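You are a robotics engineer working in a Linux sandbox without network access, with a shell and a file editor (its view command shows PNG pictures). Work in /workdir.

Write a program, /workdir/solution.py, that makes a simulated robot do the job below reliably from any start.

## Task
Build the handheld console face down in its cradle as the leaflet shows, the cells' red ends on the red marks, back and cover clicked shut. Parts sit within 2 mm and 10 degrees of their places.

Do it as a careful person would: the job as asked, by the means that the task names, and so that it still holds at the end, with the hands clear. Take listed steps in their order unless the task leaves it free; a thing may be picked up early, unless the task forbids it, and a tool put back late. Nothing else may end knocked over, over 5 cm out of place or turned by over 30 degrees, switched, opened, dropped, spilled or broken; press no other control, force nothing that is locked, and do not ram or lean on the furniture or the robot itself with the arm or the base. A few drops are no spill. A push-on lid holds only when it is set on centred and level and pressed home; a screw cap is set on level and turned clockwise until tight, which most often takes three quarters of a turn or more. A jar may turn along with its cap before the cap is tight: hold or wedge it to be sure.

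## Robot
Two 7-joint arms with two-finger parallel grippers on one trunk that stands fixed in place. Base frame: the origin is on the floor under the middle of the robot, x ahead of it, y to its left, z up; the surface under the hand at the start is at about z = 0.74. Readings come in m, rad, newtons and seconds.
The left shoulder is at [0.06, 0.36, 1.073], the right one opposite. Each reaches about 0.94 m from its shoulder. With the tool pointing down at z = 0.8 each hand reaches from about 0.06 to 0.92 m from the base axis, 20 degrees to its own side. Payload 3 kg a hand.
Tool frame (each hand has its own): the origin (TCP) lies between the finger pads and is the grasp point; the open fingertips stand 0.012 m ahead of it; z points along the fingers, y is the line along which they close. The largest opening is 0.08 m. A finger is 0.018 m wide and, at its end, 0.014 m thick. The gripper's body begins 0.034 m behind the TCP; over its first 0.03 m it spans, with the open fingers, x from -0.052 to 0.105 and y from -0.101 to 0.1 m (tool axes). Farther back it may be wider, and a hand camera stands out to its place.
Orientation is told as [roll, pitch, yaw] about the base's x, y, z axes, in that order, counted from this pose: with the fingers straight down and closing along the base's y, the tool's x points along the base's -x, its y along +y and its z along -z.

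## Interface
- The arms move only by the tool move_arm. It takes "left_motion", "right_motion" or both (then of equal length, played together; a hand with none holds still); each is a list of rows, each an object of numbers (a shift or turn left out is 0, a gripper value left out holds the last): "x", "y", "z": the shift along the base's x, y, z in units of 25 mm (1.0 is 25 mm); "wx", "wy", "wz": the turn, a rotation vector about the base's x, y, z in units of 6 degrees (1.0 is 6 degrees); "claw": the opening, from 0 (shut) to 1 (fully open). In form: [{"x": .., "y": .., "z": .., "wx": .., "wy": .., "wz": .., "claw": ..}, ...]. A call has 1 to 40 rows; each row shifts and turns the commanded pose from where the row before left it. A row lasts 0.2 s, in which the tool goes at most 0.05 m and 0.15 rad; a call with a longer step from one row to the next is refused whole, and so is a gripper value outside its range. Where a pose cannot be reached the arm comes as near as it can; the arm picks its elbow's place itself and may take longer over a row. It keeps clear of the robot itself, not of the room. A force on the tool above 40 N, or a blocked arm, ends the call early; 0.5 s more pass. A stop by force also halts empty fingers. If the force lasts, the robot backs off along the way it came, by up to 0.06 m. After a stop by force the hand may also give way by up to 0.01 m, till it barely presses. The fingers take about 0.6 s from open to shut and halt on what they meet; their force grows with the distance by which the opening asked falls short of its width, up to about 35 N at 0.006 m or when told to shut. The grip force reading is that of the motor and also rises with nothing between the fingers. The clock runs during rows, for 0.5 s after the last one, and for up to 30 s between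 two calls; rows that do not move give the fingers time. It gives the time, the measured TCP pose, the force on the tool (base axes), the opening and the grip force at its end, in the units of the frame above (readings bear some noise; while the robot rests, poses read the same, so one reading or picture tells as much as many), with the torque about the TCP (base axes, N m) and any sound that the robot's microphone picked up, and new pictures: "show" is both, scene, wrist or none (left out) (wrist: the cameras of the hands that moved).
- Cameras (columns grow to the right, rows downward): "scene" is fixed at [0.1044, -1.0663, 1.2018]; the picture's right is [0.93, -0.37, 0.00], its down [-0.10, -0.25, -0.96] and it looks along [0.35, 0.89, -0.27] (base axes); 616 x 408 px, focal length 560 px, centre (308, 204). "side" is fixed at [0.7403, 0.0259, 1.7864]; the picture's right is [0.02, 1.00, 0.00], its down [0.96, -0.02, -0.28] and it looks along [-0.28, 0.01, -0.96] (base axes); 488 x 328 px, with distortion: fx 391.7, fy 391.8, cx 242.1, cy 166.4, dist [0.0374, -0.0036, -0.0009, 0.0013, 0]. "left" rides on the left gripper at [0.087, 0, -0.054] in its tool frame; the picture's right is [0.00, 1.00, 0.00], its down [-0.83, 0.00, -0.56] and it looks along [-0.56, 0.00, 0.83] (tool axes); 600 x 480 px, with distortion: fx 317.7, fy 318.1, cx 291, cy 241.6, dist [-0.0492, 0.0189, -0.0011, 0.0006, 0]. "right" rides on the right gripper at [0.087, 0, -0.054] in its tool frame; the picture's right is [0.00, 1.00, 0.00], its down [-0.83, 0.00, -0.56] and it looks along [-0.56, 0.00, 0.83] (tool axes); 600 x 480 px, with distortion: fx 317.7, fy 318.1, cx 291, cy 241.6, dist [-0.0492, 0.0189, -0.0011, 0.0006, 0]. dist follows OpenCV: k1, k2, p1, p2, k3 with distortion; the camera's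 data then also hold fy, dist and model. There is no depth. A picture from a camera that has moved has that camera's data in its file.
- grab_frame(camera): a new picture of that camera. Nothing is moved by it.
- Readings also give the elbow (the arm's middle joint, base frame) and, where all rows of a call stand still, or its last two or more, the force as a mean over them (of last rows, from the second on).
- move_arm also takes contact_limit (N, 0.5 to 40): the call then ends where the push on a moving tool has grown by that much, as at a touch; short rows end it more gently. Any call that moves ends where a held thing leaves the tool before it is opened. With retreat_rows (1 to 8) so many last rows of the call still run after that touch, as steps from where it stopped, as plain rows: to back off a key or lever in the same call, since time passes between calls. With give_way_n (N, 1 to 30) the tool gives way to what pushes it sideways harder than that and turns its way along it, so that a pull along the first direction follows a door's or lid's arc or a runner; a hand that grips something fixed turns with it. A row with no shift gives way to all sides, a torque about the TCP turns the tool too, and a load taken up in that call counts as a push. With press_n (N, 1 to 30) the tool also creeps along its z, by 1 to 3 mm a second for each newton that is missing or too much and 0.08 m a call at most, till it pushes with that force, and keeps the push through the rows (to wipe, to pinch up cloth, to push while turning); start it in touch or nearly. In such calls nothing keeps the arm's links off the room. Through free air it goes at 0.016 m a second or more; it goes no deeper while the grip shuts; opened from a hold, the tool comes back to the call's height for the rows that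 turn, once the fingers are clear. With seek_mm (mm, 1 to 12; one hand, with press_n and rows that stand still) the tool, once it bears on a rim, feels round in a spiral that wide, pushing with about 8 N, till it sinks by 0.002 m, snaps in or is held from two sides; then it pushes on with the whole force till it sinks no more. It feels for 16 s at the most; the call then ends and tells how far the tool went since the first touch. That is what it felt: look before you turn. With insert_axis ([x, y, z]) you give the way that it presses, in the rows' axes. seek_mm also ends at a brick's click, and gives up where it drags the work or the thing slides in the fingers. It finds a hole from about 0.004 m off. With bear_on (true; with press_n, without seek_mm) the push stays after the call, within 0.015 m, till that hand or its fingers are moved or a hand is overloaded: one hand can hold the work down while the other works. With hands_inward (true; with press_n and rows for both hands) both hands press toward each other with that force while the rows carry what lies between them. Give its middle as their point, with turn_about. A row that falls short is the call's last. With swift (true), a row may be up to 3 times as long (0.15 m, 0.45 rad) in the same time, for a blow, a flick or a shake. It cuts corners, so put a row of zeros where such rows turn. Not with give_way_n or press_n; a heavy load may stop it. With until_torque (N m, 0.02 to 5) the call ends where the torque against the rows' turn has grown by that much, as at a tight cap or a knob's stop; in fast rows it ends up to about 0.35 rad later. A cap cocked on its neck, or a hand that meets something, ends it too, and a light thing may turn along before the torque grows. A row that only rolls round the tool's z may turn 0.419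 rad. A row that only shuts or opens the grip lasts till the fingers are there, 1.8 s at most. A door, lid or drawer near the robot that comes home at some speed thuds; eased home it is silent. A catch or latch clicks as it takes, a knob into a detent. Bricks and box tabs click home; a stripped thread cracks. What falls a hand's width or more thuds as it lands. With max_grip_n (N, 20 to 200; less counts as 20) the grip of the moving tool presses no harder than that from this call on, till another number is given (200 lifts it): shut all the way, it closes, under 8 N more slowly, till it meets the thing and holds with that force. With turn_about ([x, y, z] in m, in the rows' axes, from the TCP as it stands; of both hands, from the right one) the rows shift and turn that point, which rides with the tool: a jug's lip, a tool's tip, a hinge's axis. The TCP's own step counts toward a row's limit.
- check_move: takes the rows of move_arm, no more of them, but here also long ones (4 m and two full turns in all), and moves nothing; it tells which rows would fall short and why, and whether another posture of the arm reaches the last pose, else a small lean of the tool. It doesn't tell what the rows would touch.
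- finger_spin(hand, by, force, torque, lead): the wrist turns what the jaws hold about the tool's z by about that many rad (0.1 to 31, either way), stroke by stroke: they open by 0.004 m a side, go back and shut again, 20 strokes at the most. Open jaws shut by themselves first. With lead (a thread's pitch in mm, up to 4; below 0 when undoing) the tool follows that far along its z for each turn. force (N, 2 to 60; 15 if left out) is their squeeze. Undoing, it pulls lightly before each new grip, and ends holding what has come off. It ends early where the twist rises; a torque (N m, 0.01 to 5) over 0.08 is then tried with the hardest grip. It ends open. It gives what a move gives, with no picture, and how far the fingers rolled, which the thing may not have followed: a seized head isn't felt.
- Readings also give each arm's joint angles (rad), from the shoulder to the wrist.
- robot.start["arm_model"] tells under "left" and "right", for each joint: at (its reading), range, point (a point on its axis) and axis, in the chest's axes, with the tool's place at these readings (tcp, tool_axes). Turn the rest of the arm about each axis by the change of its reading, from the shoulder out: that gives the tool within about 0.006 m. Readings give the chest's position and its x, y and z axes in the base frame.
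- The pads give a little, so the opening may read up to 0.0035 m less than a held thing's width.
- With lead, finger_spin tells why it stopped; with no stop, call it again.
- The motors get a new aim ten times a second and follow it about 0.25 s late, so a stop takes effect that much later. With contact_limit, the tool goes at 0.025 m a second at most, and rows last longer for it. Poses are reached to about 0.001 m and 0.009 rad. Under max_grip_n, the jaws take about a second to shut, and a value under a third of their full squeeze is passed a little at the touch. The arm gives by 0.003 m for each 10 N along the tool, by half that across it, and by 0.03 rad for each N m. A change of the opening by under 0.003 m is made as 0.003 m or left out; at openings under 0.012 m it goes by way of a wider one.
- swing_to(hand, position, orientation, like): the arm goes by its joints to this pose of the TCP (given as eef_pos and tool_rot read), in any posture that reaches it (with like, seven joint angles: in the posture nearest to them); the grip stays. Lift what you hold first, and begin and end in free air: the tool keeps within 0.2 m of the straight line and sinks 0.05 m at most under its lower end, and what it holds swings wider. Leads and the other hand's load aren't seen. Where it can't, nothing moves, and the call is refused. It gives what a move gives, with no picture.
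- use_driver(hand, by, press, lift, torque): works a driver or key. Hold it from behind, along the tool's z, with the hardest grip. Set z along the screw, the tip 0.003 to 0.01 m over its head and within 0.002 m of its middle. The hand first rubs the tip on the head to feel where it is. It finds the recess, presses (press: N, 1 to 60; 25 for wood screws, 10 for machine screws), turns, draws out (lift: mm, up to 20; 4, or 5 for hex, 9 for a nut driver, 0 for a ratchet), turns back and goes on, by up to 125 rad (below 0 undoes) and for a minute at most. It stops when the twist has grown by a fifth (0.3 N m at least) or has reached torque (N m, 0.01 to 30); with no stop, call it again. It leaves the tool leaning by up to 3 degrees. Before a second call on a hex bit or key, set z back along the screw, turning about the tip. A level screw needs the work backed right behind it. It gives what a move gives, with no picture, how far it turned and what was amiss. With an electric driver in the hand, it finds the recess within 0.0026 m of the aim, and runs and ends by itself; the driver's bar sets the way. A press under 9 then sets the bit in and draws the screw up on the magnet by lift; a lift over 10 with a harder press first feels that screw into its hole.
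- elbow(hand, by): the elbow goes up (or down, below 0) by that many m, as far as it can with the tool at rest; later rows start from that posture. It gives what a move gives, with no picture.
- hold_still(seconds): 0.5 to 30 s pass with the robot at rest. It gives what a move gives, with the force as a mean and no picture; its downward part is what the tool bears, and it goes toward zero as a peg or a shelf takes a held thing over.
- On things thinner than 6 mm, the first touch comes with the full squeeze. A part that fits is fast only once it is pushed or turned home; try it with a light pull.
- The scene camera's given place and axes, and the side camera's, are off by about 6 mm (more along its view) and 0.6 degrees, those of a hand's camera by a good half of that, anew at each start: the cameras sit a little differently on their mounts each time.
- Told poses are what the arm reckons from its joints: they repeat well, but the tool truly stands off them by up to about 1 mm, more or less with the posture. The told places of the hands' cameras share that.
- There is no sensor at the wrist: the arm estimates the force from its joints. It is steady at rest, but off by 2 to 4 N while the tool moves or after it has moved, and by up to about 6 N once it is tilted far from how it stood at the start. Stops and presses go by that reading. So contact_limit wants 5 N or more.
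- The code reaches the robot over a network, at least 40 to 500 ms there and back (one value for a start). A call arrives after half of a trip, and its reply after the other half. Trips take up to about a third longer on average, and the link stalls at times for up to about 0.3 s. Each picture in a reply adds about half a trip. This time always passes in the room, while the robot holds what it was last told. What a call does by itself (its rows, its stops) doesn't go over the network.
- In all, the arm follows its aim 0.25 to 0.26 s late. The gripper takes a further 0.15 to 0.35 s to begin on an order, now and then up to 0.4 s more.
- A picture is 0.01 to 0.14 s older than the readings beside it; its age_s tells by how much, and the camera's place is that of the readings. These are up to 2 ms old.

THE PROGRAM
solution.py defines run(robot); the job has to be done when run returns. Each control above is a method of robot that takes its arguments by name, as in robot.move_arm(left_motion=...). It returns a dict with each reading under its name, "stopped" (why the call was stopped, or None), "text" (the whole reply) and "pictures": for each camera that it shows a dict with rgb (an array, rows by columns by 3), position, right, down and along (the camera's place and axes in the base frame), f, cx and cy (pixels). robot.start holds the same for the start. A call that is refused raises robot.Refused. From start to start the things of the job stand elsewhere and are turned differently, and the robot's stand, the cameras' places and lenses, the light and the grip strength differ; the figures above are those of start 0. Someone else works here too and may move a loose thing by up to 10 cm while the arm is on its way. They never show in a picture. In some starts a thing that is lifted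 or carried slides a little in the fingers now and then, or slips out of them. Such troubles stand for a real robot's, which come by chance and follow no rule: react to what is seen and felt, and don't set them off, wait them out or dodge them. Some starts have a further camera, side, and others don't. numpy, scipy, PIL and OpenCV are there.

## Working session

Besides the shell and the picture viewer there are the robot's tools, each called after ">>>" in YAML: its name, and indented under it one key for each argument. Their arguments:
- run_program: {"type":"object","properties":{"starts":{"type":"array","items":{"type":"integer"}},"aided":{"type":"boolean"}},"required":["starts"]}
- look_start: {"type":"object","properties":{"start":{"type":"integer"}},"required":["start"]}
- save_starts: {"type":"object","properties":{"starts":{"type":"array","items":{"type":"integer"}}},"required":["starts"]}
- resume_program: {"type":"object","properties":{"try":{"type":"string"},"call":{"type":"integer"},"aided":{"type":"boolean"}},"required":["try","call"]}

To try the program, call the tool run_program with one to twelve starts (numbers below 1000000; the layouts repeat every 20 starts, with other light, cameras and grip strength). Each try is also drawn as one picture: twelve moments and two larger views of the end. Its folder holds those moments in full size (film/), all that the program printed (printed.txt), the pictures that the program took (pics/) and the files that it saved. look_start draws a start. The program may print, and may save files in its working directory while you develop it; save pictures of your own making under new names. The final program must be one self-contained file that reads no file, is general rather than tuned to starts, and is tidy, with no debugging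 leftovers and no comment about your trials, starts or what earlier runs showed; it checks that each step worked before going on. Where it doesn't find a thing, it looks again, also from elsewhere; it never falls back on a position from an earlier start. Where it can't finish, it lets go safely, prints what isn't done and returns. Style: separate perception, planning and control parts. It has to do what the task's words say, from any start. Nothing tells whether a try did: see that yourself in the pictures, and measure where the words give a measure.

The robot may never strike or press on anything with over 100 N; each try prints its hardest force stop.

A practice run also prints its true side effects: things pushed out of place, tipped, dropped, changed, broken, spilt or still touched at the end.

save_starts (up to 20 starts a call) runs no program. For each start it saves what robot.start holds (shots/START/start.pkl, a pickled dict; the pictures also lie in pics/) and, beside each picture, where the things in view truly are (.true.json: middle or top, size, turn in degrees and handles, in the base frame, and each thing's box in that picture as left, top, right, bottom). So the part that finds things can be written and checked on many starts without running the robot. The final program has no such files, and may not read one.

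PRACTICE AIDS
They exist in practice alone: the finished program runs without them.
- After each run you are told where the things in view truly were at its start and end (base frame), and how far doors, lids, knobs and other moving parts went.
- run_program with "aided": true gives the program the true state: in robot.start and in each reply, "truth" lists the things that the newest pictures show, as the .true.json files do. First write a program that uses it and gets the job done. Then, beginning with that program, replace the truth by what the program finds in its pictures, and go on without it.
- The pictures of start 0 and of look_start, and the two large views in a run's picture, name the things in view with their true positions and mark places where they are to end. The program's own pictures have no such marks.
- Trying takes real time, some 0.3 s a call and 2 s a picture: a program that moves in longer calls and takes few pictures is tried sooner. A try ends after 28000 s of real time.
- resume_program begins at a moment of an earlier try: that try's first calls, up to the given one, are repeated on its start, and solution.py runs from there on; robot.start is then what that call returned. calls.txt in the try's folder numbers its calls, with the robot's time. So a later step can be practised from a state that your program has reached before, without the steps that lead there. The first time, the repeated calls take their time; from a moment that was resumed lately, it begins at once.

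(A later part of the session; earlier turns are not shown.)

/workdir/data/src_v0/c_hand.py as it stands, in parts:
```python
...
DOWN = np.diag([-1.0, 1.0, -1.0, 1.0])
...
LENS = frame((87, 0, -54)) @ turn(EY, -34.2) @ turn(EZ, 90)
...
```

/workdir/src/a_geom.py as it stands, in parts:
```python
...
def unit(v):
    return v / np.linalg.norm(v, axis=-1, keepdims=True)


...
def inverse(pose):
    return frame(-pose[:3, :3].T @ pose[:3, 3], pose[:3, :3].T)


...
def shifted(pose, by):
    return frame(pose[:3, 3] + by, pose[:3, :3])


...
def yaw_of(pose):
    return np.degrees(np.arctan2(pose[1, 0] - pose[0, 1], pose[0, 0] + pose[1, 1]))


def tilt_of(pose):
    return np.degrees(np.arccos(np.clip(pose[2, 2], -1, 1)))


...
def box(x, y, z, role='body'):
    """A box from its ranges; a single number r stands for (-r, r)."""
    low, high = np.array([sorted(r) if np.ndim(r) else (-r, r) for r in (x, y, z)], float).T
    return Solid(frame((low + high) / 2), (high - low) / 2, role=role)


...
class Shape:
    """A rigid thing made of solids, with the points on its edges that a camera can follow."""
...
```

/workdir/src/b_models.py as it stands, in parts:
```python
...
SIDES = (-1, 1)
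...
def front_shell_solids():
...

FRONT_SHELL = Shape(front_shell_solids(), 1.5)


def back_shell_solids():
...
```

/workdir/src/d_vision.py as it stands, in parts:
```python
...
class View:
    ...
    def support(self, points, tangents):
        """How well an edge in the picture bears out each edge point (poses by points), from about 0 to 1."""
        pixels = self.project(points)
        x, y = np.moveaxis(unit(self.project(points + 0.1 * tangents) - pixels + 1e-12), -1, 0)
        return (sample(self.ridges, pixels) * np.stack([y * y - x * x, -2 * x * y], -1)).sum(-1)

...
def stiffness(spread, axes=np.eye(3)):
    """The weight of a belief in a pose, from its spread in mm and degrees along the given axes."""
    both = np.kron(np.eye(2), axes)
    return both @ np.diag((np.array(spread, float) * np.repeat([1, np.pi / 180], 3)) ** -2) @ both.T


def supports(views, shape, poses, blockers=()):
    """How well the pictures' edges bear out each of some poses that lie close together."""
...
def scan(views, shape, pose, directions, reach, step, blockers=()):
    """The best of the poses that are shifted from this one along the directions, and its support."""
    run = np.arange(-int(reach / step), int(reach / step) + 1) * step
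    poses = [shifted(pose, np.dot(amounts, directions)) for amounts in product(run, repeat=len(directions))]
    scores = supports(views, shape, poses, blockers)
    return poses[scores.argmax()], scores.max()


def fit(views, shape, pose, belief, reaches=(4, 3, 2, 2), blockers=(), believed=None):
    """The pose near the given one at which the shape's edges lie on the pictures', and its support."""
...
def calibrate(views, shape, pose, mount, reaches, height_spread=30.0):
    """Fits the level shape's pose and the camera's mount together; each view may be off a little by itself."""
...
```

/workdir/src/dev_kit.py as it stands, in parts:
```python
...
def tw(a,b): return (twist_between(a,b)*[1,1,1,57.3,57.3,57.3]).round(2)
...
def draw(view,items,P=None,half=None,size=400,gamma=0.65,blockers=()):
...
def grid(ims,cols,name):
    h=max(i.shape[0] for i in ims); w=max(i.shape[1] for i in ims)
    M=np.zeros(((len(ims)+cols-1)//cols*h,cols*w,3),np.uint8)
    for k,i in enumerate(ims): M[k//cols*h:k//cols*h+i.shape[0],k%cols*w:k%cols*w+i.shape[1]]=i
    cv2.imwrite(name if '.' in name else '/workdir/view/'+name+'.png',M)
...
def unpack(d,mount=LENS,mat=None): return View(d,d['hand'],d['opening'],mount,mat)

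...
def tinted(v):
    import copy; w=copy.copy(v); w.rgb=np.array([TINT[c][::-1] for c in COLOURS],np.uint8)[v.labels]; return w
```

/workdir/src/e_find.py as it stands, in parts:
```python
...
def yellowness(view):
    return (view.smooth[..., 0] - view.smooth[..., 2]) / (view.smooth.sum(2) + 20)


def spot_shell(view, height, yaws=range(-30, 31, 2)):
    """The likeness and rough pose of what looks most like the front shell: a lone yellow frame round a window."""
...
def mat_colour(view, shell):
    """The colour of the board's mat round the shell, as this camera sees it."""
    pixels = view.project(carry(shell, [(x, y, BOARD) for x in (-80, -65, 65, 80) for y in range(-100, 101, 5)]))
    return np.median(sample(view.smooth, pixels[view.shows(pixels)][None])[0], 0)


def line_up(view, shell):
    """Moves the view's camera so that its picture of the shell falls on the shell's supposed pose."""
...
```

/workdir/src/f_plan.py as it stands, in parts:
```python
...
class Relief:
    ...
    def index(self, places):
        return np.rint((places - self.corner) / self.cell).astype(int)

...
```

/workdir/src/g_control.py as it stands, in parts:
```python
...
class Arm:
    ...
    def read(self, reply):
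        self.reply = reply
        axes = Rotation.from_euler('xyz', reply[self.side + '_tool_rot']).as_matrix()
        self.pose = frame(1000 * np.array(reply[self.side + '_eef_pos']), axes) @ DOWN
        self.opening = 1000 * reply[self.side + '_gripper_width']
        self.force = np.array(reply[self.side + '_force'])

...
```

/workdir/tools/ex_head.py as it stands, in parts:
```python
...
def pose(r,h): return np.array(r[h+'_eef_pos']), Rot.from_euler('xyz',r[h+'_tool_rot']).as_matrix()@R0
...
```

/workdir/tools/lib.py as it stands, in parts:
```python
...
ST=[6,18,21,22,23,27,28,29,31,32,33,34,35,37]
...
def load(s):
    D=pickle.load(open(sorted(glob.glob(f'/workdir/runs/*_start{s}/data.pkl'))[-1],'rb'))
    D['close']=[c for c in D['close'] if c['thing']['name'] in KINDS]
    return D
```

```bash
cd /workdir && cat src/e_find.py src/f_plan.py src/g_control.py
```

```text
from d_vision import *

# ======================================================================
# Perception: finding the shell and the loose parts.
# ======================================================================


def yellowness(view):
    return (view.smooth[..., 0] - view.smooth[..., 2]) / (view.smooth.sum(2) + 20)


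def spot_shell(view, height, yaws=range(-30, 31, 2)):
    """The likeness and rough pose of what looks most like the front shell: a lone yellow frame round a window."""
    cell, low = 2.0, np.array([250.0, -400, height + 6])
    places = low + cell * np.stack(np.mgrid[0:350, 0:400, 0:1], -1)[:, :, 0]
    plan = np.float32(sample(yellowness(view), view.project(places)) > 0.13)
    offsets = cell * np.stack(np.mgrid[-55:56, -55:56, 0:1], -1)[:, :, 0]
    found = []
    for yaw in yaws:
        x, y, _ = np.moveaxis(carry(turn(EZ, -yaw), offsets), -1, 0)
        outside, window = np.maximum(abs(x) - 40, abs(y) - 80), (abs(x - 8) < 20) & (abs(y) < 29)
        zones = (((outside < 0) & ~window, 1), (window, -0.5), ((outside > 0) & (outside < 20), -1))
        scores = cv2.filter2D(plan, -1, np.float32(sum(sign * zone / zone.sum() for zone, sign in zones)))
        best = np.unravel_index(scores.argmax(), scores.shape)
        found.append((scores[best], level(*places[best][:2], height, yaw)))
    return max(found, key=lambda f: f[0])


def mat_colour(view, shell):
    """The colour of the board's mat round the shell, as this camera sees it."""
    pixels = view.project(carry(shell, [(x, y, BOARD) for x in (-80, -65, 65, 80) for y in range(-100, 101, 5)]))
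    return np.median(sample(view.smooth, pixels[view.shows(pixels)][None])[0], 0)


def line_up(view, shell):
    """Moves the view's camera so that its picture of the shell falls on the shell's supposed pose."""
    outline = Shape(FRONT_SHELL.solids[:3] + [box(40, (77.5 * s, 80 * s), (0, 13.5)) for s in SIDES], 2)
    plain = copy(view)
    plain.smooth = np.repeat(50 + 200 * yellowness(view)[..., None], 3, 2)
    seen = spot_shell(view, shell[2, 3], [yaw_of(shell)])[1]
    seen = fit([plain], outline, seen, stiffness((5, 5, 5, 0.2, 0.2, 2)), (12, 10, 8, 6, 4))[0]
    seen = fit([view], FRONT_SHELL, seen, stiffness((2, 2, 2, 0.3, 0.3, 1)), (4, 3, 3, 2))[0]
    view.pose = shell @ inverse(seen) @ view.pose


class Spot:
    """A patch in a picture that has a part's colours, and by how much its looks speak against that part."""

    def __init__(self, view, part, outline, mask, shell, hidden):
        self.outline = outline[:, 0].astype(float)
        middle = view.on_level(self.outline.mean(0), shell[2, 3])[0]
        on_board = PROJECT_BOARD.distance(carry(inverse(shell), middle) * (1, 1, 0) + BOARD * EZ) < 1
        top = shell[2, 3] + (BOARD if on_board else TABLE) + 0.7 * part.size[2]
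        (x, y), sides, yaw = cv2.minAreaRect(np.float32(view.on_level(self.outline, top)[:, :2]))
        self.middle, self.sides = np.array([x, y, top]), np.array(sides) + 0.01
        self.solid = box(sides[0] / 2, sides[1] / 2, (-part.size[2], 0.3 * part.size[2] + 6)).moved(level(x, y, top, yaw))
        patch = cv2.drawContours(np.zeros(mask.shape, np.uint8), [outline], 0, 1, -1) > 0
        self.cut = hidden[cv2.dilate(np.uint8(patch), np.ones((5, 5))) > 0].any()
        shares = [view.coloured([name])[patch].mean() for name in (part.colours[0], 'white')]
        wanted = np.sort(part.size)[1:]
        ratios = np.log(np.sort(self.sides) / wanted)
        self.doubt = (abs(ratios) * np.where(ratios < 0, (0.6, 1.0), (0.8, 1.5))).sum() + 0.3 * self.cut
        self.doubt += 0.5 * max(0, 0.3 - shares[0]) / 0.3 + ('white' not in part.colours) * shares[1]
        self.doubt += PROJECT_BOARD.distance(carry(inverse(shell), self.middle)) / 300


def spots_of(view, part, shell, screens):
    """The patches on the bench that could be the part, the likeliest first; the screens' pixels are left out."""
    hidden = view.covered(screens) | view.covered(view.fingers, 6)
    hidden[[0, -1]] = hidden[:, [0, -1]] = True
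    mask = cv2.morphologyEx(np.uint8(view.coloured(part.colours) & ~hidden), cv2.MORPH_CLOSE, np.ones((2, 2)), anchor=(0, 0))
    scale = view.focal[0] / (view.eye[2] - shell[2, 3])
    mask = cv2.morphologyEx(mask, cv2.MORPH_OPEN, cv2.getStructuringElement(cv2.MORPH_ELLIPSE, (5 if scale > 1.6 else 3,) * 2))
    outlines = cv2.findContours(mask, cv2.RETR_EXTERNAL, cv2.CHAIN_APPROX_SIMPLE)[0]
    least = 0.15 * np.prod(np.sort(part.size)[1:]) * scale ** 2
    spots = [Spot(view, part, outline, mask, shell, hidden) for outline in outlines if cv2.contourArea(outline) > least]
    return sorted(spots, key=lambda spot: spot.doubt)


def tangent_planes(view, outline):
    """Planes through the camera that touch an outline from all sides, as outward normals and offsets."""
    rays = view.rays(outline) @ view.pose[:3, :3]
    angles = np.arange(24) * np.pi / 12
    across = np.c_[np.cos(angles), np.sin(angles)]
    reach = (across @ (rays[:, :2] / rays[:, 2:]).T).max(1) + 0.3 / view.focal[0]
    normals = unit(np.c_[across, -reach]) @ view.pose[:3, :3].T
    return normals, normals @ view.eye


def poses_within(part, normals, offsets, middle):
    """Unlike poses in which the part touches the planes from inside, each with its misfit, the best first."""
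    hull, radius = part.shape.hull - part.middle, part.shape.radius
    axes = np.concatenate([turns(24)[:, :3, :3], Rotation.random(250, random_state=0).as_matrix()])
    middles = np.tile(middle, (len(axes), 1))
    for scale in (0.4, 0.3, 0.2, 0.15, 0.1, 0.07, 0.05, 0.04, 0.04, 0.04):
        arms = hull[(normals @ axes @ hull.T).argmax(2)] @ axes.transpose(0, 2, 1)
        misses = offsets - ((arms + middles[:, None]) * normals).sum(2)
        rows = np.concatenate([0 * arms + normals, np.cross(arms, normals) / radius], 2)
        weighed = rows.transpose(0, 2, 1) / (1 + (misses[:, None] / (scale * radius + 0.4)) ** 2)
        change = np.linalg.solve(weighed @ rows + 0.1 * np.eye(6), weighed @ misses[..., None])[..., 0]
        middles, axes = middles + change[:, :3], Rotation.from_rotvec(change[:, 3:] / radius).as_matrix() @ axes
    misfits = np.log(1 + (misses / (0.04 * radius + 0.4)) ** 2).mean(1)
    found, left = [], np.argsort(misfits)
    while len(left) and len(found) < 10:
        found.append((frame(middles[left[0]], axes[left[0]]) @ frame(-part.middle), misfits[left[0]]))
        likeness = np.einsum('nij,wij->nw', axes[left], axes[left[0]] @ part.ways[:, :3, :3]).max(1)
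        left = left[likeness < 1 + 2 * np.cos(np.radians(20))]
    return found


def evidence(views, part, pose, blockers):
    """The length of the part's edges that the pictures bear out, less a share of all its length, per mm of its radius."""
    total = 0.0
    for view in views:
        points, tangents = view.edges_of(part.shape, pose, blockers)
        if len(points):
            points, tangents = carry(pose, points), tangents @ pose[:3, :3].T
            lengths = np.linalg.norm(np.cross(tangents, unit(points - view.eye)), axis=1) * part.shape.step
            total += lengths @ (view.support(points[None], tangents[None])[0] - 0.25)
    return total / part.shape.radius / len(views)


def locate(views, outlines, part, middle, blockers):
    """The poses that fit the part's outlines and edges in the views, as (worth, support, pose), the best first."""
    normals, offsets = (np.concatenate(x) for x in zip(*map(tangent_planes, views, outlines)))
    guesses = poses_within(part, normals, offsets, middle)
    found = []
    for pose, misfit in guesses:
        if misfit < guesses[0][1] + 0.5:
            pose, support = fit(views, part.shape, pose, stiffness((2, 2, 2, 6, 6, 6)), (5, 4, 3, 2, 2, 2), blockers)
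            pose = part.upright(pose)
            found.append((evidence(views, part, pose, blockers) - misfit + 0.1 * (tilt_of(pose) < 45), support, pose))
    return sorted(found, key=lambda f: -f[0])
from e_find import *

# ======================================================================
# Planning: reach, room, routes, viewpoints and grasps.
# ======================================================================

SHOULDER = dict(left=np.array([60.0, 360, 1073]), right=np.array([60.0, -360, 1073]))
MIDDLE_SWING = dict(left=-45.0, right=45.0)


def bearing(side, hand):
    """The yaw at which the wrist would be in the middle of its range."""
    x, y, _ = hand[:3, 3] - SHOULDER[side]
    return np.degrees(np.arctan2(y, x)) + MIDDLE_SWING[side]


def swing(side, hand):
    """How far the wrist is turned from the middle of its range."""
    return wrap(yaw_of(hand @ DOWN) - bearing(side, hand))


def slack(side, hand):
    """The length of arm that is left over with the hand at this pose."""
    wrist = carry(hand, (0, 0, -207)) - SHOULDER[side]
    along = wrist @ hand[:3, 2]
    return 708 - np.hypot(np.linalg.norm(wrist - along * hand[:3, 2]) - 88, along)


def in_reach(side, hand):
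    return slack(side, hand) > 0 and abs(swing(side, hand)) < 150


def poses_between(side, start, end, step=40.0):
    """Poses on the straight way from start to end, turning the way round that the wrist allows."""
    yaws = [bearing(side, pose) + swing(side, pose) for pose in (start, end)]
    leans = [twist_between(np.eye(4), pose @ DOWN @ turn(EZ, -yaw)) for pose, yaw in zip((start, end), yaws)]
    change = leans[1] - leans[0]
    count = int(max(np.linalg.norm(change[:3]) / step,
                    (abs(yaws[1] - yaws[0]) + np.degrees(np.linalg.norm(change[3:]))) / (0.2 * step))) + 1
    return [nudged(np.eye(4), leans[0] + t * change) @ turn(EZ, yaws[0] + t * (yaws[1] - yaws[0])) @ DOWN
            for t in np.arange(1, count + 1) / count]


class Relief:
    """The height of whatever stands highest at each place of a square, with the solids grown by a margin."""

    def __init__(self, solids, middle, half, cell, margin, headroom):
        self.corner, self.cell = np.array(middle[:2]) - half, cell
        self.heights = np.zeros((int(2 * half / cell) + 1,) * 2)
        for solid in solids:
            extent = abs(solid.pose[:2, :3]) @ (solid.half + margin)
            low, high = (np.clip(self.index(solid.pose[:2, 3] + s * extent) + (s > 0), 0, len(self.heights)) for s in SIDES)
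            if (high > low).all():
                places = np.stack(np.mgrid[low[0]:high[0], low[1]:high[1], 0:1], -1)[:, :, 0] * cell + (*self.corner, 0)
                enter, leave = solid.pierce(places, EZ, margin)
                patch = self.heights[low[0]:high[0], low[1]:high[1]]
                np.maximum(patch, np.where(enter < leave, leave - margin + headroom, 0), out=patch)

    def index(self, places):
        return np.rint((places - self.corner) / self.cell).astype(int)

    def room(self, points):
        """By how much the points could sink together before one meets something."""
        i, j = np.clip(self.index(points[:, :2]), 0, len(self.heights) - 1).T
        return (points[:, 2] - self.heights[i, j]).min()


@lru_cache(maxsize=None)
def hand_skin(inner, outer):
    """Points on the fingertips, and on the rest of the hand."""
    return (np.concatenate([s.skin(2) for s in fingertips(inner, outer)]),
            np.concatenate([s.skin(7) for s in shanks(outer)] + [s.skin(14) for s in PALM[:-2]]
                           + [s.skin(40) for s in PALM[-2:]]))


class Site:
    """The things on the bench, coarse all over and fine round one place, for trying the hand in."""

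    def __init__(self, solids, middle=(0, 0)):
        self.solids, self.middle = solids, middle
        self.coarse = Relief(solids, (600, 0), 750, 3, 8, 2.5)

    @cached_property
    def fine(self):
        return Relief(self.solids, self.middle, 100, 0.5, 1.0, 0.6)

    def room(self, hand, inner, outer):
        """By how much the hand could sink while its fingers go from one opening to the other."""
        tips, rest = hand_skin(inner, outer)
        return min(self.fine.room(carry(hand, tips)), self.coarse.room(carry(hand, rest)))

    def headroom(self, hand, opening=FULL_OPENING, load=np.empty((0, 3))):
        """By how much the travelling hand, with the points of its load, clears everything."""
        tips, rest = hand_skin(opening, opening)
        return self.coarse.room(carry(hand, np.concatenate([tips[::5], rest, load])))

    def route(self, side, start, end, opening=FULL_OPENING, load=np.empty((0, 3))):
        """Poses that lead from start to end: up as little as need be, across, and down."""
        detours = [[], [hand_pose((min(start[0, 3], end[0, 3]) - 120, (start[1, 3] + end[1, 3]) / 2, 0))]]
        low, high = sorted((start[2, 3], end[2, 3]))
        for rise, detour in sorted(product(range(0, 300, 10), detours), key=lambda o: o[0] + 60 * len(o[1])):
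            heights = [max(pose[2, 3], low + rise) for pose in (start, end)]
            heights[1:1] = [max(heights)] * len(detour)
            stops = [shifted(pose, (z - pose[2, 3]) * EZ) for pose, z in zip([start, *detour, end], heights)]
            way = (pose for a, b in zip(stops, stops[1:]) for pose in [a] + poses_between(side, a, b, 20))
            if all(self.headroom(pose, opening, load) > 6 for pose in way):
                break
        return stops + [end]

    def in_sight(self, target, eye):
        return not any(s.hides(target, eye) for s in self.solids if s.distance(target) > 1)


def looking(target, distance, yaw, pitch):
    """The hand's pose that has the target in the middle of its camera's picture."""
    hand = hand_pose((0, 0, 0), yaw, pitch)
    return shifted(hand, target - carry(hand @ LENS, (0, 0, distance)))


def viewpoints(side, site, hand, target, distance, count, spread=0.0):
    """Hand poses that show the target: first from above, then from sides as unlike as little turning allows."""
    options = [looking(target, distance, yaw, pitch) for yaw in range(0, 360, 20) for pitch in (34, 22, 8, -8)]
    options = [pose for pose in options if in_reach(side, pose) and site.headroom(pose) > 5
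               and site.in_sight(target, carry(pose, LENS[:3, 3]))]
    chosen = []

    def axis(pose):
        return (pose @ LENS)[:3, 2]

    def worth(pose):
        effort = abs(swing(side, pose) - swing(side, (chosen or [hand])[-1]))
        if not chosen:
            return -np.degrees(np.arccos(min(1.0, -axis(pose)[2]))) - 0.08 * effort
        unlike = [np.degrees(np.arccos(min(1.0, axis(pose) @ axis(c)))) + spread * gap_between(pose, c)[1] for c in chosen]
        return min(unlike) - 0.12 * effort

    while len(chosen) < min(count, len(options)):
        chosen.append(max(options, key=worth))
    return chosen
from f_plan import *

# ======================================================================
# Control.
# ======================================================================


class Setback(Exception):
    """A step did not go as planned."""


def rows_through(start, poses):
    twists = (twist_between(a, b) for a, b in zip([start] + poses, poses))
    return [dict(zip(('x', 'y', 'z', 'wx', 'wy', 'wz'), np.r_[t[:3] / 25, np.degrees(t[3:]) / 6].tolist())) for t in twists]


class Arm:
    """One arm with its gripper and camera. `aim` is where its last order should bring the hand."""

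    def __init__(self, robot, side):
        self.robot, self.side = robot, side
        self.read(robot.start)
        self.aim = self.pose
        self.mount = LENS
        self.random = np.random.default_rng(0)

    def read(self, reply):
        self.reply = reply
        axes = Rotation.from_euler('xyz', reply[self.side + '_tool_rot']).as_matrix()
        self.pose = frame(1000 * np.array(reply[self.side + '_eef_pos']), axes) @ DOWN
        self.opening = 1000 * reply[self.side + '_gripper_width']
        self.force = np.array(reply[self.side + '_force'])

    def view(self):
        """The picture that came with the last move."""
        picture = self.reply['pictures'][self.side]
        axes = Rotation.from_matrix(np.array([picture['right'], picture['down'], picture['along']]).T).as_matrix()
        return View(picture, frame(self.pose[:3, 3], axes @ LENS[:3, :3].T), self.opening, self.mount)

    def play(self, rows, look=False, **options):
        """Runs the rows, and tells whether they ran to their end."""
        for first in range(0, len(rows), 40):
            show = 'wrist' if look and first + 40 >= len(rows) else 'none'
            self.read(self.robot.move_arm(**{self.side + '_motion': rows[first:first + 40]}, show=show, **options))
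            if self.reply['stopped']:
                self.aim = self.pose
                return False
        return True

    def path(self, targets, step):
        poses = [self.aim]
        for target in targets:
            if max(gap_between(poses[-1], target)) > 0.01:
                poses += poses_between(self.side, poses[-1], target, step)
        return poses[1:]

    def can_follow(self, targets):
        """Whether the arm could go through the targets without falling short."""
        step = 60
        while len(self.path(targets, step)) > 40:
            step *= 1.3
        rows = rows_through(self.aim, self.path(targets, step))
        return 'fall short' not in self.robot.check_move(**{self.side + '_motion': rows})['text']

    def move(self, *targets, step=40.0, opening=None, rest=1, look=False, gain=0.5, **options):
        """Goes through the targets in straight lines, at step mm a row; tells whether it arrived."""
        rows = rows_through(self.aim, self.path(targets, step)) + [{} for _ in range(rest)] or [{}]
        if opening is not None:
            rows[0]['claw'] = min(1.0, opening / FULL_OPENING)
        self.aim = targets[-1]
        if not self.play(rows, look, **options):
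            return False
        distance, angle = gap_between(self.aim, self.pose)
        arrived = distance < 4 and angle < 2
        self.aim = nudged(self.aim, (gain if arrived else 1.0) * twist_between(self.aim, self.pose))
        return arrived

    def settle(self, target, miss):
        """Lands on the target again and again, each time a little differently, till miss(pose) is under 1."""
        for count in range(14):
            if miss(self.pose) < 1 + max(0, count - 6) / 8:
                break
            dither = np.r_[0, 0, 0, np.radians(self.random.uniform(-0.25, 0.25, 2)), 0]
            self.move(shifted(target, 2 * EZ), nudged(target, dither), gain=max(0.3, 1 / (count + 2)))
        return count

    def grip(self, opening, look=False, **options):
        self.play([{'claw': min(1.0, opening / FULL_OPENING)}, {}, {}], look, **options)
```

```bash
cd /workdir && cat src/dev_kit.py tools/lib.py tools/k1.py tools/k2.py tools/build.py exp/d1.py
```

```text
from g_control import *
import pickle
np.set_printoptions(precision=2,suppress=True,linewidth=170)
def tw(a,b): return (twist_between(a,b)*[1,1,1,57.3,57.3,57.3]).round(2)
def said(r): return [l for l in r['text'].split('\n') if not any(l.startswith(p) for p in('left','right','chest','t:'))]
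def rep(arm,tag,origin=np.zeros(3)):
    print(tag,'t',arm.reply['t'],(arm.pose[:3,3]-origin).round(2),'F',arm.force.round(1),'w %.2f'%arm.opening,arm.reply[arm.side+'_gripper_force'],arm.reply['stopped'] or '',said(arm.reply) or '')
def truth(robot,name): return [t for t in robot.start['truth'] if t['name']==name]
def draw(view,items,P=None,half=None,size=400,gamma=0.65,blockers=()):
    if P is None: k=size/600; M=np.array([[k,0,0],[0,k,0.]]); sh=(size,int(size*.8))
    else:
        P=np.array(P,float); uv=view.project(P); d=(P-view.eye)@view.pose[:3,2]; k=size/(2*half*view.focal[0]/d); M=np.array([[k,0,size/2-k*uv[0]],[0,k,size/2-k*uv[1]]]); sh=(size,size)
    im=cv2.warpAffine(view.rgb[:,:,::-1].copy(),M,sh,flags=cv2.INTER_CUBIC); im=np.clip(255*(im/230.)**gamma,0,255).astype(np.uint8)
    for shape,pose in items:
        p,t=view.edges_of(shape,pose,blockers); q=view.project(carry(pose,p))@M[:,:2].T+M[:,2]
        for u in q: cv2.circle(im,tuple(int(round(a*8)) for a in u),5,(255,0,255),-1,cv2.LINE_AA,3)
    return im
def label(im,text):
    cv2.putText(im,str(text),(3,14),0,0.45,(255,255,255),3); cv2.putText(im,str(text),(3,14),0,0.45,(0,0,200),1); return im
def grid(ims,cols,name):
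    h=max(i.shape[0] for i in ims); w=max(i.shape[1] for i in ims)
    M=np.zeros(((len(ims)+cols-1)//cols*h,cols*w,3),np.uint8)
    for k,i in enumerate(ims): M[k//cols*h:k//cols*h+i.shape[0],k%cols*w:k%cols*w+i.shape[1]]=i
    cv2.imwrite(name if '.' in name else '/workdir/view/'+name+'.png',M)
def pack(v): return dict(rgb=v.rgb,hand=v.hand,opening=v.opening,f=v.focal[0],fy=v.focal[1],cx=v.centre[0],cy=v.centre[1],dist=v.distortion)
def unpack(d,mount=LENS,mat=None): return View(d,d['hand'],d['opening'],mount,mat)

TINT=dict(mat=(200,170,140),table=(90,130,0),grey=(128,128,128),teal=(255,255,0),blue=(255,0,0),purple=(200,0,160),red=(0,0,255),yellow=(0,220,240),tan=(110,160,200),orange=(0,120,255),green=(0,255,0),black=(0,0,0),white=(255,255,255))
def tinted(v):
    import copy; w=copy.copy(v); w.rgb=np.array([TINT[c][::-1] for c in COLOURS],np.uint8)[v.labels]; return w
import sys,glob,pickle,time
sys.path.insert(0,'/workdir/src')
from dev_kit import *
ST=[6,18,21,22,23,27,28,29,31,32,33,34,35,37]
KINDS=('round key','cross key','shoulder key','start key strip','loudspeaker','screen module','rubber pad','circuit board','back shell','penlight cell','cell cover')
def load(s):
    D=pickle.load(open(sorted(glob.glob(f'/workdir/runs/*_start{s}/data.pkl'))[-1],'rb'))
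    D['close']=[c for c in D['close'] if c['thing']['name'] in KINDS]
    return D
from lib import *
C={}
for s in ST:
    D=load(s); t0=time.time()
    sc,S0=spot_shell(unpack(D['over'][0]),760); out=f'{s} {sc:.2f} {tw(D["S"],S0)[[0,1,5]]}'
    for side in('right','left'):
        V=[unpack(d) for d in D['cal'][side]]
        [line_up(v,S0) for v in V]; S,m=calibrate(V,FRONT_SHELL,S0,LENS,(2,4,3,3,2,2,2))
        C[s,side]=(S,m,mat_colour(V[0],S)); out+=f' | {tw(D["S"],S)[[0,1,2,5]]} {supports(V,FRONT_SHELL,[S])[0]:.2f} {tw(LENS,m)[:3].round(1)}'
    print(out,'%.1fs'%(time.time()-t0))
pickle.dump(C,open('/workdir/data/cal.pkl','wb'))
from lib import *
C=pickle.load(open('/workdir/data/cal.pkl','rb'))
for s,side in((23,'right'),(21,'left'),(28,'right'),(31,'left'),(33,'right'),(34,'left'),(34,'right')):
    D=load(s); S,m,_=C[s,side]; V=[unpack(d,m) for d in D['cal'][side]]
    print(s,side,np.array([supports([v],FRONT_SHELL,[S])[0] for v in V]),np.array([fit([v],FRONT_SHELL,S,stiffness((2,2,2,.5,.5,1)))[1] for v in V]),[(round(yaw_of(v.hand@DOWN)),round(tilt_of(v.hand@DOWN))) for v in V])
    S0=spot_shell(unpack(D['over'][0]),760)[1]; V=[unpack(d) for d in D['cal'][side]]; [line_up(v,S0) for v in V]; print('   lined',np.array([supports([v],FRONT_SHELL,[S0])[0] for v in V]))
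D=load(33); S,m,_=C[33,'right']; V=[unpack(d,m) for d in D['cal']['right']]
ims=[]
for v in V[:2]:
    S1=fit([v],FRONT_SHELL,S,stiffness((2,2,2,.5,.5,1)))[0]; ims.append(draw(v,[(FRONT_SHELL,S1)],S[:3,3],95,950))
grid(ims,2,'a')
import sys,glob,re,os
# build.py [experiment.py]: joins src/[a-z]_*.py (and an experiment) into solution.py
os.chdir('/workdir')
files=sorted(glob.glob('src/[a-z]_*.py'))
if len(sys.argv)>1: files+=['src/dev_kit.py']+sys.argv[1:]
out=[]
for f in files:
    t=re.sub(r'^from ([a-z]_\w+|dev_kit) import \*\n','',open(f).read(),flags=re.M)
    out.append(t.strip('\n'))
open('solution.py','w').write('\n\n\n'.join(out)+'\n')
compile(open('solution.py').read(),'solution.py','exec')
print('built',sum(o.count('\n')+3 for o in out),'lines')
def run(robot):
    arms={s:Arm(robot,s) for s in('left','right')}
    c=truth(robot,'circuit board')[0]['centre']; S=level(c[0]*1000+45,c[1]*1000-230,760)
    things={(t['name'],tuple(t['centre'])):t for t in robot.start['truth'] if 'centre' in t}
    site=Site([s.moved(S) for s in fixtures()]+[box(40,80,(0,17)).moved(S)]+[box(30,30,(740,790)).moved(level(1000*t['centre'][0],1000*t['centre'][1],0)) for t in things.values() if t['name']in('cell cover','back shell') and 0])
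    D=dict(S=S,over=[],cal={},survey=[],close=[]); short=0
    def go(arm,pose):
        if not arm.move(*site.route(arm.side,arm.aim,pose),look=True,opening=80): print('short',arm.side,(pose[:3,3]-S[:3,3]).round(),round(swing(arm.side,pose)),round(tilt_of(pose@DOWN)),tw(pose,arm.pose),arm.reply['stopped'])
        if arm.side not in arm.reply['pictures']: arm.move(arm.aim,look=True)
        for t in arm.reply['truth']:
            if 'centre' in t: things[(t['name'],tuple(t['centre']))]=t
        return dict(pack(arm.view()),side=arm.side,truth=arm.reply['truth'])
    def park(arm): arm.move(*site.route(arm.side,arm.aim,hand_pose((400,SHOULDER[arm.side][1]*1.4,1000))))
    park(arms['left']); rng=np.random.default_rng(1)
    for side,s in(('right',-1),('left',1)):
        arm=arms[side]
        if side=='right': D['over'].append(go(arm,looking(np.array([620.,0,760]),400,0,12)))
        D['cal'][side]=[go(arm,p) for p in viewpoints(side,site,arm.aim,carry(S,(0,0,5)),175,6,0.4)]
        for x,y in((-130,100),(60,100),(60,300),(-130,300)):
            for p in viewpoints(side,site,arm.aim,carry(S,(x,s*y,-6)),290,1): D['survey'].append(go(arm,p))
        done=[]
        for t in sorted(things.values(),key=lambda t:-s*t['centre'][1]):
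            P=1000*np.array(t['centre']); q=P-S[:3,3]
            if (q[1]>100)!=(s>0) and 'penlight' not in t['name'] or abs(q[1])>470 or t['name'] in('front shell','handheld project board','patch lead','phono plug') or ('penlight' in t['name'] and s<0): continue
            if any(np.linalg.norm(P-d)<8 for d in done): continue
            done.append(P); r=500*np.linalg.norm(t['size'])
            if t['name'] in('circuit board','rubber pad','screen module','penlight cell') and rng.random()<0.75+0*q[0] and (int(S[0,3])//50+int(S[1,3]+100)//50)%3: continue
            V=[go(arm,p) for p in viewpoints(side,site,arm.aim,P+rng.normal(0,2,3),110+r,3)]
            D['close'].append(dict(thing=t,views=V))
        if side=='right': park(arm)
    D['things']=list(things.values())
    print(arm.robot.check_move(left_motion=[{'z':1}])['text'],'t',arm.reply['t'],len(D['close']))
    pickle.dump(D,open('data.pkl','wb'))
```

View /workdir/start0/pics/000_right.png

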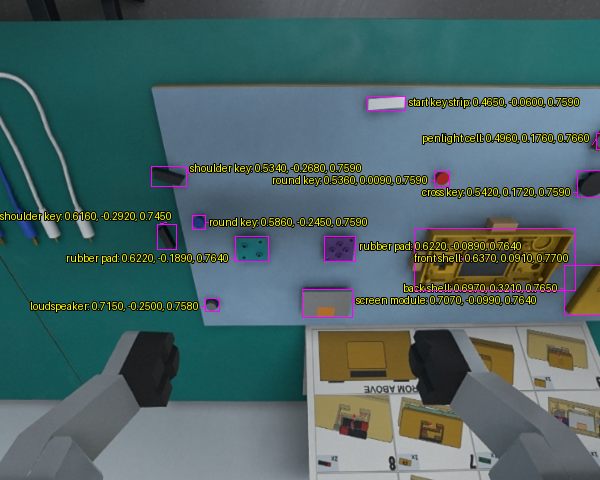

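```bash
cd /workdir && python - <<'E'
import re
t=open('src/e_find.py').read()
old=t[t.index('def line_up'):t.index('class Spot')]
new='''def line_up(view, shell, rough):
    """Moves the view's camera so that its picture of the shell falls on the shell's supposed pose."""
    seen = shell
    if rough:
        plain = copy(view)
        plain.smooth = np.repeat(50 + 200 * yellowness(view)[..., None], 3, 2)
        seen = spot_shell(view, shell[2, 3], [yaw_of(shell)])[1]
        seen = fit([plain], SHELL_OUTLINE, seen, stiffness((5, 5, 5, 0.2, 0.2, 2)), (12, 10, 8, 6, 4))[0]
    starts = [scan([view], FRONT_SHELL, shifted(seen, depth * unit(view.eye - seen[:3, 3])), view.pose[:3, :2].T, 3, 0.6)
              for depth in (-4, 0, 4)]
    fits = [fit([view], FRONT_SHELL, pose, stiffness((2, 2, 2, 0.3, 0.3, 1)), (3, 3, 2, 2)) for pose, _ in starts]
    view.pose = shell @ inverse(max(fits, key=lambda f: f[1])[0]) @ view.pose


def shell_and_mount(views, shell, mount):
    """The shell's pose and the camera's mount from pictures all round the shell, and the worst picture's support."""
    for attempt in range(4):
        for view in views:
            line_up(view, shell, rough=attempt == 0)
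        shell, mount = calibrate(views, FRONT_SHELL, shell, mount, (2, 4, 3, 2, 2, 2))
        worst = min(supports([view], FRONT_SHELL, [shell])[0] for view in views)
        if attempt and worst > 0.4:
            break
    return shell, mount, worst


'''
open('src/e_find.py','w').write(t.replace(old,new))
t=open('src/b_models.py').read()
t=t.replace("FRONT_SHELL = Shape(front_shell_solids(), 1.5)\n","FRONT_SHELL = Shape(front_shell_solids(), 1.5)\nSHELL_OUTLINE = Shape(FRONT_SHELL.solids[:3] + [box(40, (77.5 * s, 80 * s), (0, 13.5)) for s in SIDES], 2)\n")
open('src/b_models.py','w').write(t)
E
cat > tools/k1.py <<'E'
from lib import *
C={}
for s in ST:
    D=load(s); t0=time.time()
    sc,S0=spot_shell(unpack(D['over'][0]),760); out=f'{s} {sc:.2f}'
    for side in('right','left'):
        V=[unpack(d) for d in D['cal'][side]]
        S,m,w=shell_and_mount(V,S0,LENS)
        C[s,side]=(S,m,mat_colour(V[0],S)); out+=f' | {tw(D["S"],S)[[0,1,2,5]]} {supports(V,FRONT_SHELL,[S])[0]:.2f} {w:.2f} {tw(LENS,m)[:3].round(1)}'
    print(out,'%.1fs'%(time.time()-t0))
pickle.dump(C,open('/workdir/data/cal.pkl','wb'))
E
cd tools && OMP_NUM_THREADS=1 python k1.py
```

```text
6 0.78 | [-0.27  0.25 -0.38 -0.02] 0.48 0.44 [ 2.3 -0.6  1.6] | [-0.64 -0.1   0.08 -0.02] 0.47 0.41 [-1.7  0.7  0.7] 17.8s
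18 0.77 | [ 0.56 -0.2  -0.31 -0.02] 0.46 0.43 [ 2.2  1.2 -2.2] | [-0.04 -0.19  0.66  0.06] 0.51 0.46 [ 2.1 -3.7 -1.8] 16.7s
21 0.80 | [ 0.24  0.44  0.5  -0.02] 0.53 0.50 [-0.2 -0.2 -1.7] | [-0.18 -0.07  0.3  -0.08] 0.52 0.47 [-3.4  2.3  7.8] 19.2s
22 0.62 | [-0.72  0.62  0.7  -0.1 ] 0.49 0.45 [-4.9  0.4 -1.5] | [ 0.15  0.31  0.13 -0.08] 0.53 0.50 [-1.4  0.1  1.5] 18.8s
23 0.78 | [ 0.02  0.08  0.24 -0.01] 0.53 0.48 [ 3.9  1.1 -6.2] | [-0.57 -0.44  0.16 -0.02] 0.55 0.51 [-3.1  0.4 -3.6] 16.9s
27 0.77 | [ 0.47 -0.75  0.37  0.  ] 0.49 0.46 [ 6.3 -2.9 -3.2] | [ 0.06  0.19 -0.06  0.08] 0.51 0.47 [-1.  -1.  -4.3] 17.4s
28 0.77 | [-1.21  0.4   0.27  0.09] 0.49 0.46 [ 6.   0.3 -2. ] | [-0.1   0.34 -0.28  0.11] 0.50 0.47 [ 1.5 -2.6 -1.4] 16.7s
29 0.82 | [-0.21  0.15 -0.24 -0.01] 0.49 0.45 [-1.9  0.5  5.7] | [-0.19  0.06  0.23  0.04] 0.44 0.40 [-1.2 -0.9  1.2] 18.5s
31 0.76 | [-0.17  0.27  0.23  0.11] 0.49 0.45 [-0.8 -3.3  1.8] | [ 0.55 -0.49 -0.26 -0.63] 0.52 0.44 [-1.  -3.   3.2] 17.5s
32 0.78 | [-0.05  0.32  0.33 -0.1 ] 0.52 0.50 [ 2.2 -0.9 -2.4] | [ 0.08  0.49  0.13 -0.16] 0.49 0.42 [-0.7 -0.2  0.1] 15.4s
33 0.75 | [ 0.07 -0.22  0.   -0.13] 0.55 0.49 [-0.1  2.4 -4.3] | [ 0.26 -0.15  0.02 -0.11] 0.46 0.38 [-1.1 -3.5  1.8] 21.6s
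34 0.75 | [ 0.51  0.03 -0.76 -0.66] 0.50 0.46 [-3.6 -2.7  0.4] | [0.22 0.12 0.54 0.06] 0.51 0.46 [-0.7 -2.3  6.9] 14.3s
35 0.79 | [0.17 0.04 0.06 0.22] 0.51 0.49 [-2.3  2.3 -3.4] | [-0.08  0.42 -0.21  0.2 ] 0.48 0.42 [-0.5  4.   1.6] 14.3s
37 0.78 | [-0.16  0.27 -0.35 -0.08] 0.49 0.46 [2.2 1.9 0.3] | [-0.31  0.66 -0.5   0.21] 0.51 0.46 [ 0.1  1.6 -2.9] 14.9s
```

```bash
cd /workdir/tools && cat > k2.py <<'E'
from lib import *
C=pickle.load(open('/workdir/data/cal.pkl','rb'))
for s,side in((31,'left'),(31,'right'),(34,'left'),(34,'right')):
    D=load(s); S,m,_=C[s,side]; V=[unpack(d,m) for d in D['cal'][side]]
    print(s,side,tw(LENS,m),[(round(yaw_of(v.hand@DOWN)),round(tilt_of(v.hand@DOWN))) for v in V])
    for v in V: print('   ',tw(S,fit([v],FRONT_SHELL,S,stiffness((2,2,2,.5,.5,1)))[0]))
    for d in D['survey']:
        if d['side']==side:
            v=unpack(d,m); p,su=fit([v],FRONT_SHELL,S,stiffness((2,2,.3,.05,.05,1))); print('  survey',tw(S,p),round(su,2))
E
OMP_NUM_THREADS=1 python k2.py
```

```text
31 left [-1.   -2.97  3.2  -0.19  0.12  0.7 ] [(-140, 34), (40, 8), (-40, 8), (-100, 8), (140, 8), (140, 34)]
    [-0.44  0.07 -0.77 -0.07  0.28  0.  ]
    [-0.21  0.21 -0.77 -0.05  0.2   0.03]
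    [ 0.26 -0.15  0.04 -0.13 -0.04 -0.04]
    [ 0.12 -0.21  0.09 -0.29 -0.23  0.07]
    [ 0.3  -0.08  0.6  -0.3  -0.29 -0.  ]
    [ 0.21 -0.07  0.9  -0.09 -0.12  0.03]
  survey [ 0.67 -0.03  0.23  0.01 -0.04  0.02] 0.39
  survey [-0.89 -0.19  0.38 -0.02 -0.01 -0.04] 0.53
  survey [-0.59 -0.69 -0.02  0.    0.01 -0.07] 0.33
  survey [ 0.35  0.32 -0.   -0.   -0.    0.13] 0.2
31 right [-0.75 -3.28  1.81  0.01 -0.06 -0.19] [(-60, 34), (120, 8), (-160, 8), (40, 8), (-20, 8), (120, 34)]
    [ 0.12 -0.01  0.17 -0.06  0.03  0.03]
    [-0.07  0.13 -0.11  0.02 -0.14 -0.03]
    [-0.11 -0.16  0.11 -0.07 -0.01 -0.03]
    [ 0.09 -0.1  -0.16  0.03 -0.04  0.06]
    [-0.07  0.15 -0.21 -0.08 -0.01 -0.03]
    [ 0.13  0.05  0.13  0.09  0.14 -0.03]
  survey [ 0.28  0.45 -0.46  0.01  0.02  0.01] 0.48
  survey [-0.53  0.26  0.08  0.03  0.   -0.01] 0.48
  survey [0. 0. 0. 0. 0. 0.] 0.0
  survey [-0.08  1.01  0.01  0.   -0.    0.01] 0.41
34 left [-0.74 -2.32  6.87 -0.11 -0.07 -0.11] [(-60, 34), (140, 8), (-140, 8), (40, 8), (-20, 8), (-80, 8)]
    [ 0.14  0.06  0.1  -0.   -0.02  0.  ]
    [ 0.06  0.03  0.03 -0.04 -0.34  0.02]
    [ 0.01  0.02 -0.04  0.03 -0.26 -0.01]
    [-0.04 -0.06  0.01  0.09 -0.04  0.02]
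    [ 0.14 -0.08 -0.14 -0.04 -0.    0.01]
    [-0.06  0.07  0.2  -0.01 -0.08 -0.01]
  survey [ 0.46 -0.07  0.05 -0.02 -0.   -0.04] 0.49
  survey [-0.32 -0.06 -0.17 -0.02 -0.   -0.04] 0.46
  survey [-0.78 -0.63  0.01 -0.    0.   -0.38] 0.51
  survey [0. 0. 0. 0. 0. 0.] 0.0
34 right [-3.63 -2.74  0.4  -0.03 -0.4   0.6 ] [(-20, 34), (160, 8), (80, 8), (20, 8), (-60, 8), (-20, 8)]
    [-0.17 -0.2  -0.31 -0.27  0.25 -0.06]
    [ 0.24 -0.17  0.4   0.08 -0.21 -0.02]
    [ 0.12  0.26  0.18  0.11 -0.05  0.04]
    [-0.17 -0.01 -0.12  0.14 -0.01  0.1 ]
    [ 0.04  0.05 -0.39  0.    0.05  0.01]
    [ 0.13  0.09  0.06 -0.    0.03 -0.03]
  survey [ 0.3  -0.74 -0.76 -0.01  0.    0.21] 0.48
  survey [-0.02  0.05 -0.59 -0.    0.    0.06] 0.49
  survey [ 0.82  0.44 -0.06 -0.    0.    0.37] 0.4
  survey [-0.58 -1.06  0.    0.   -0.    0.23] 0.2
```

```bash
cd /workdir/tools && cat > t1.py <<'E'
from lib import *
C=pickle.load(open('/workdir/data/cal.pkl','rb'))
ims=[]
for s,k in((6,1),(22,2),(33,5),(28,6)):
    D=load(s); d=D['survey'][k]; S,m,mat=C[s,d['side']]; v=unpack(d,m,mat)
    ims+=[draw(v,[],size=480),draw(tinted(v),[],size=480,gamma=1)]
grid(ims,4,'a')
E
OMP_NUM_THREADS=1 python t1.py
```

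```text
(no output)
```

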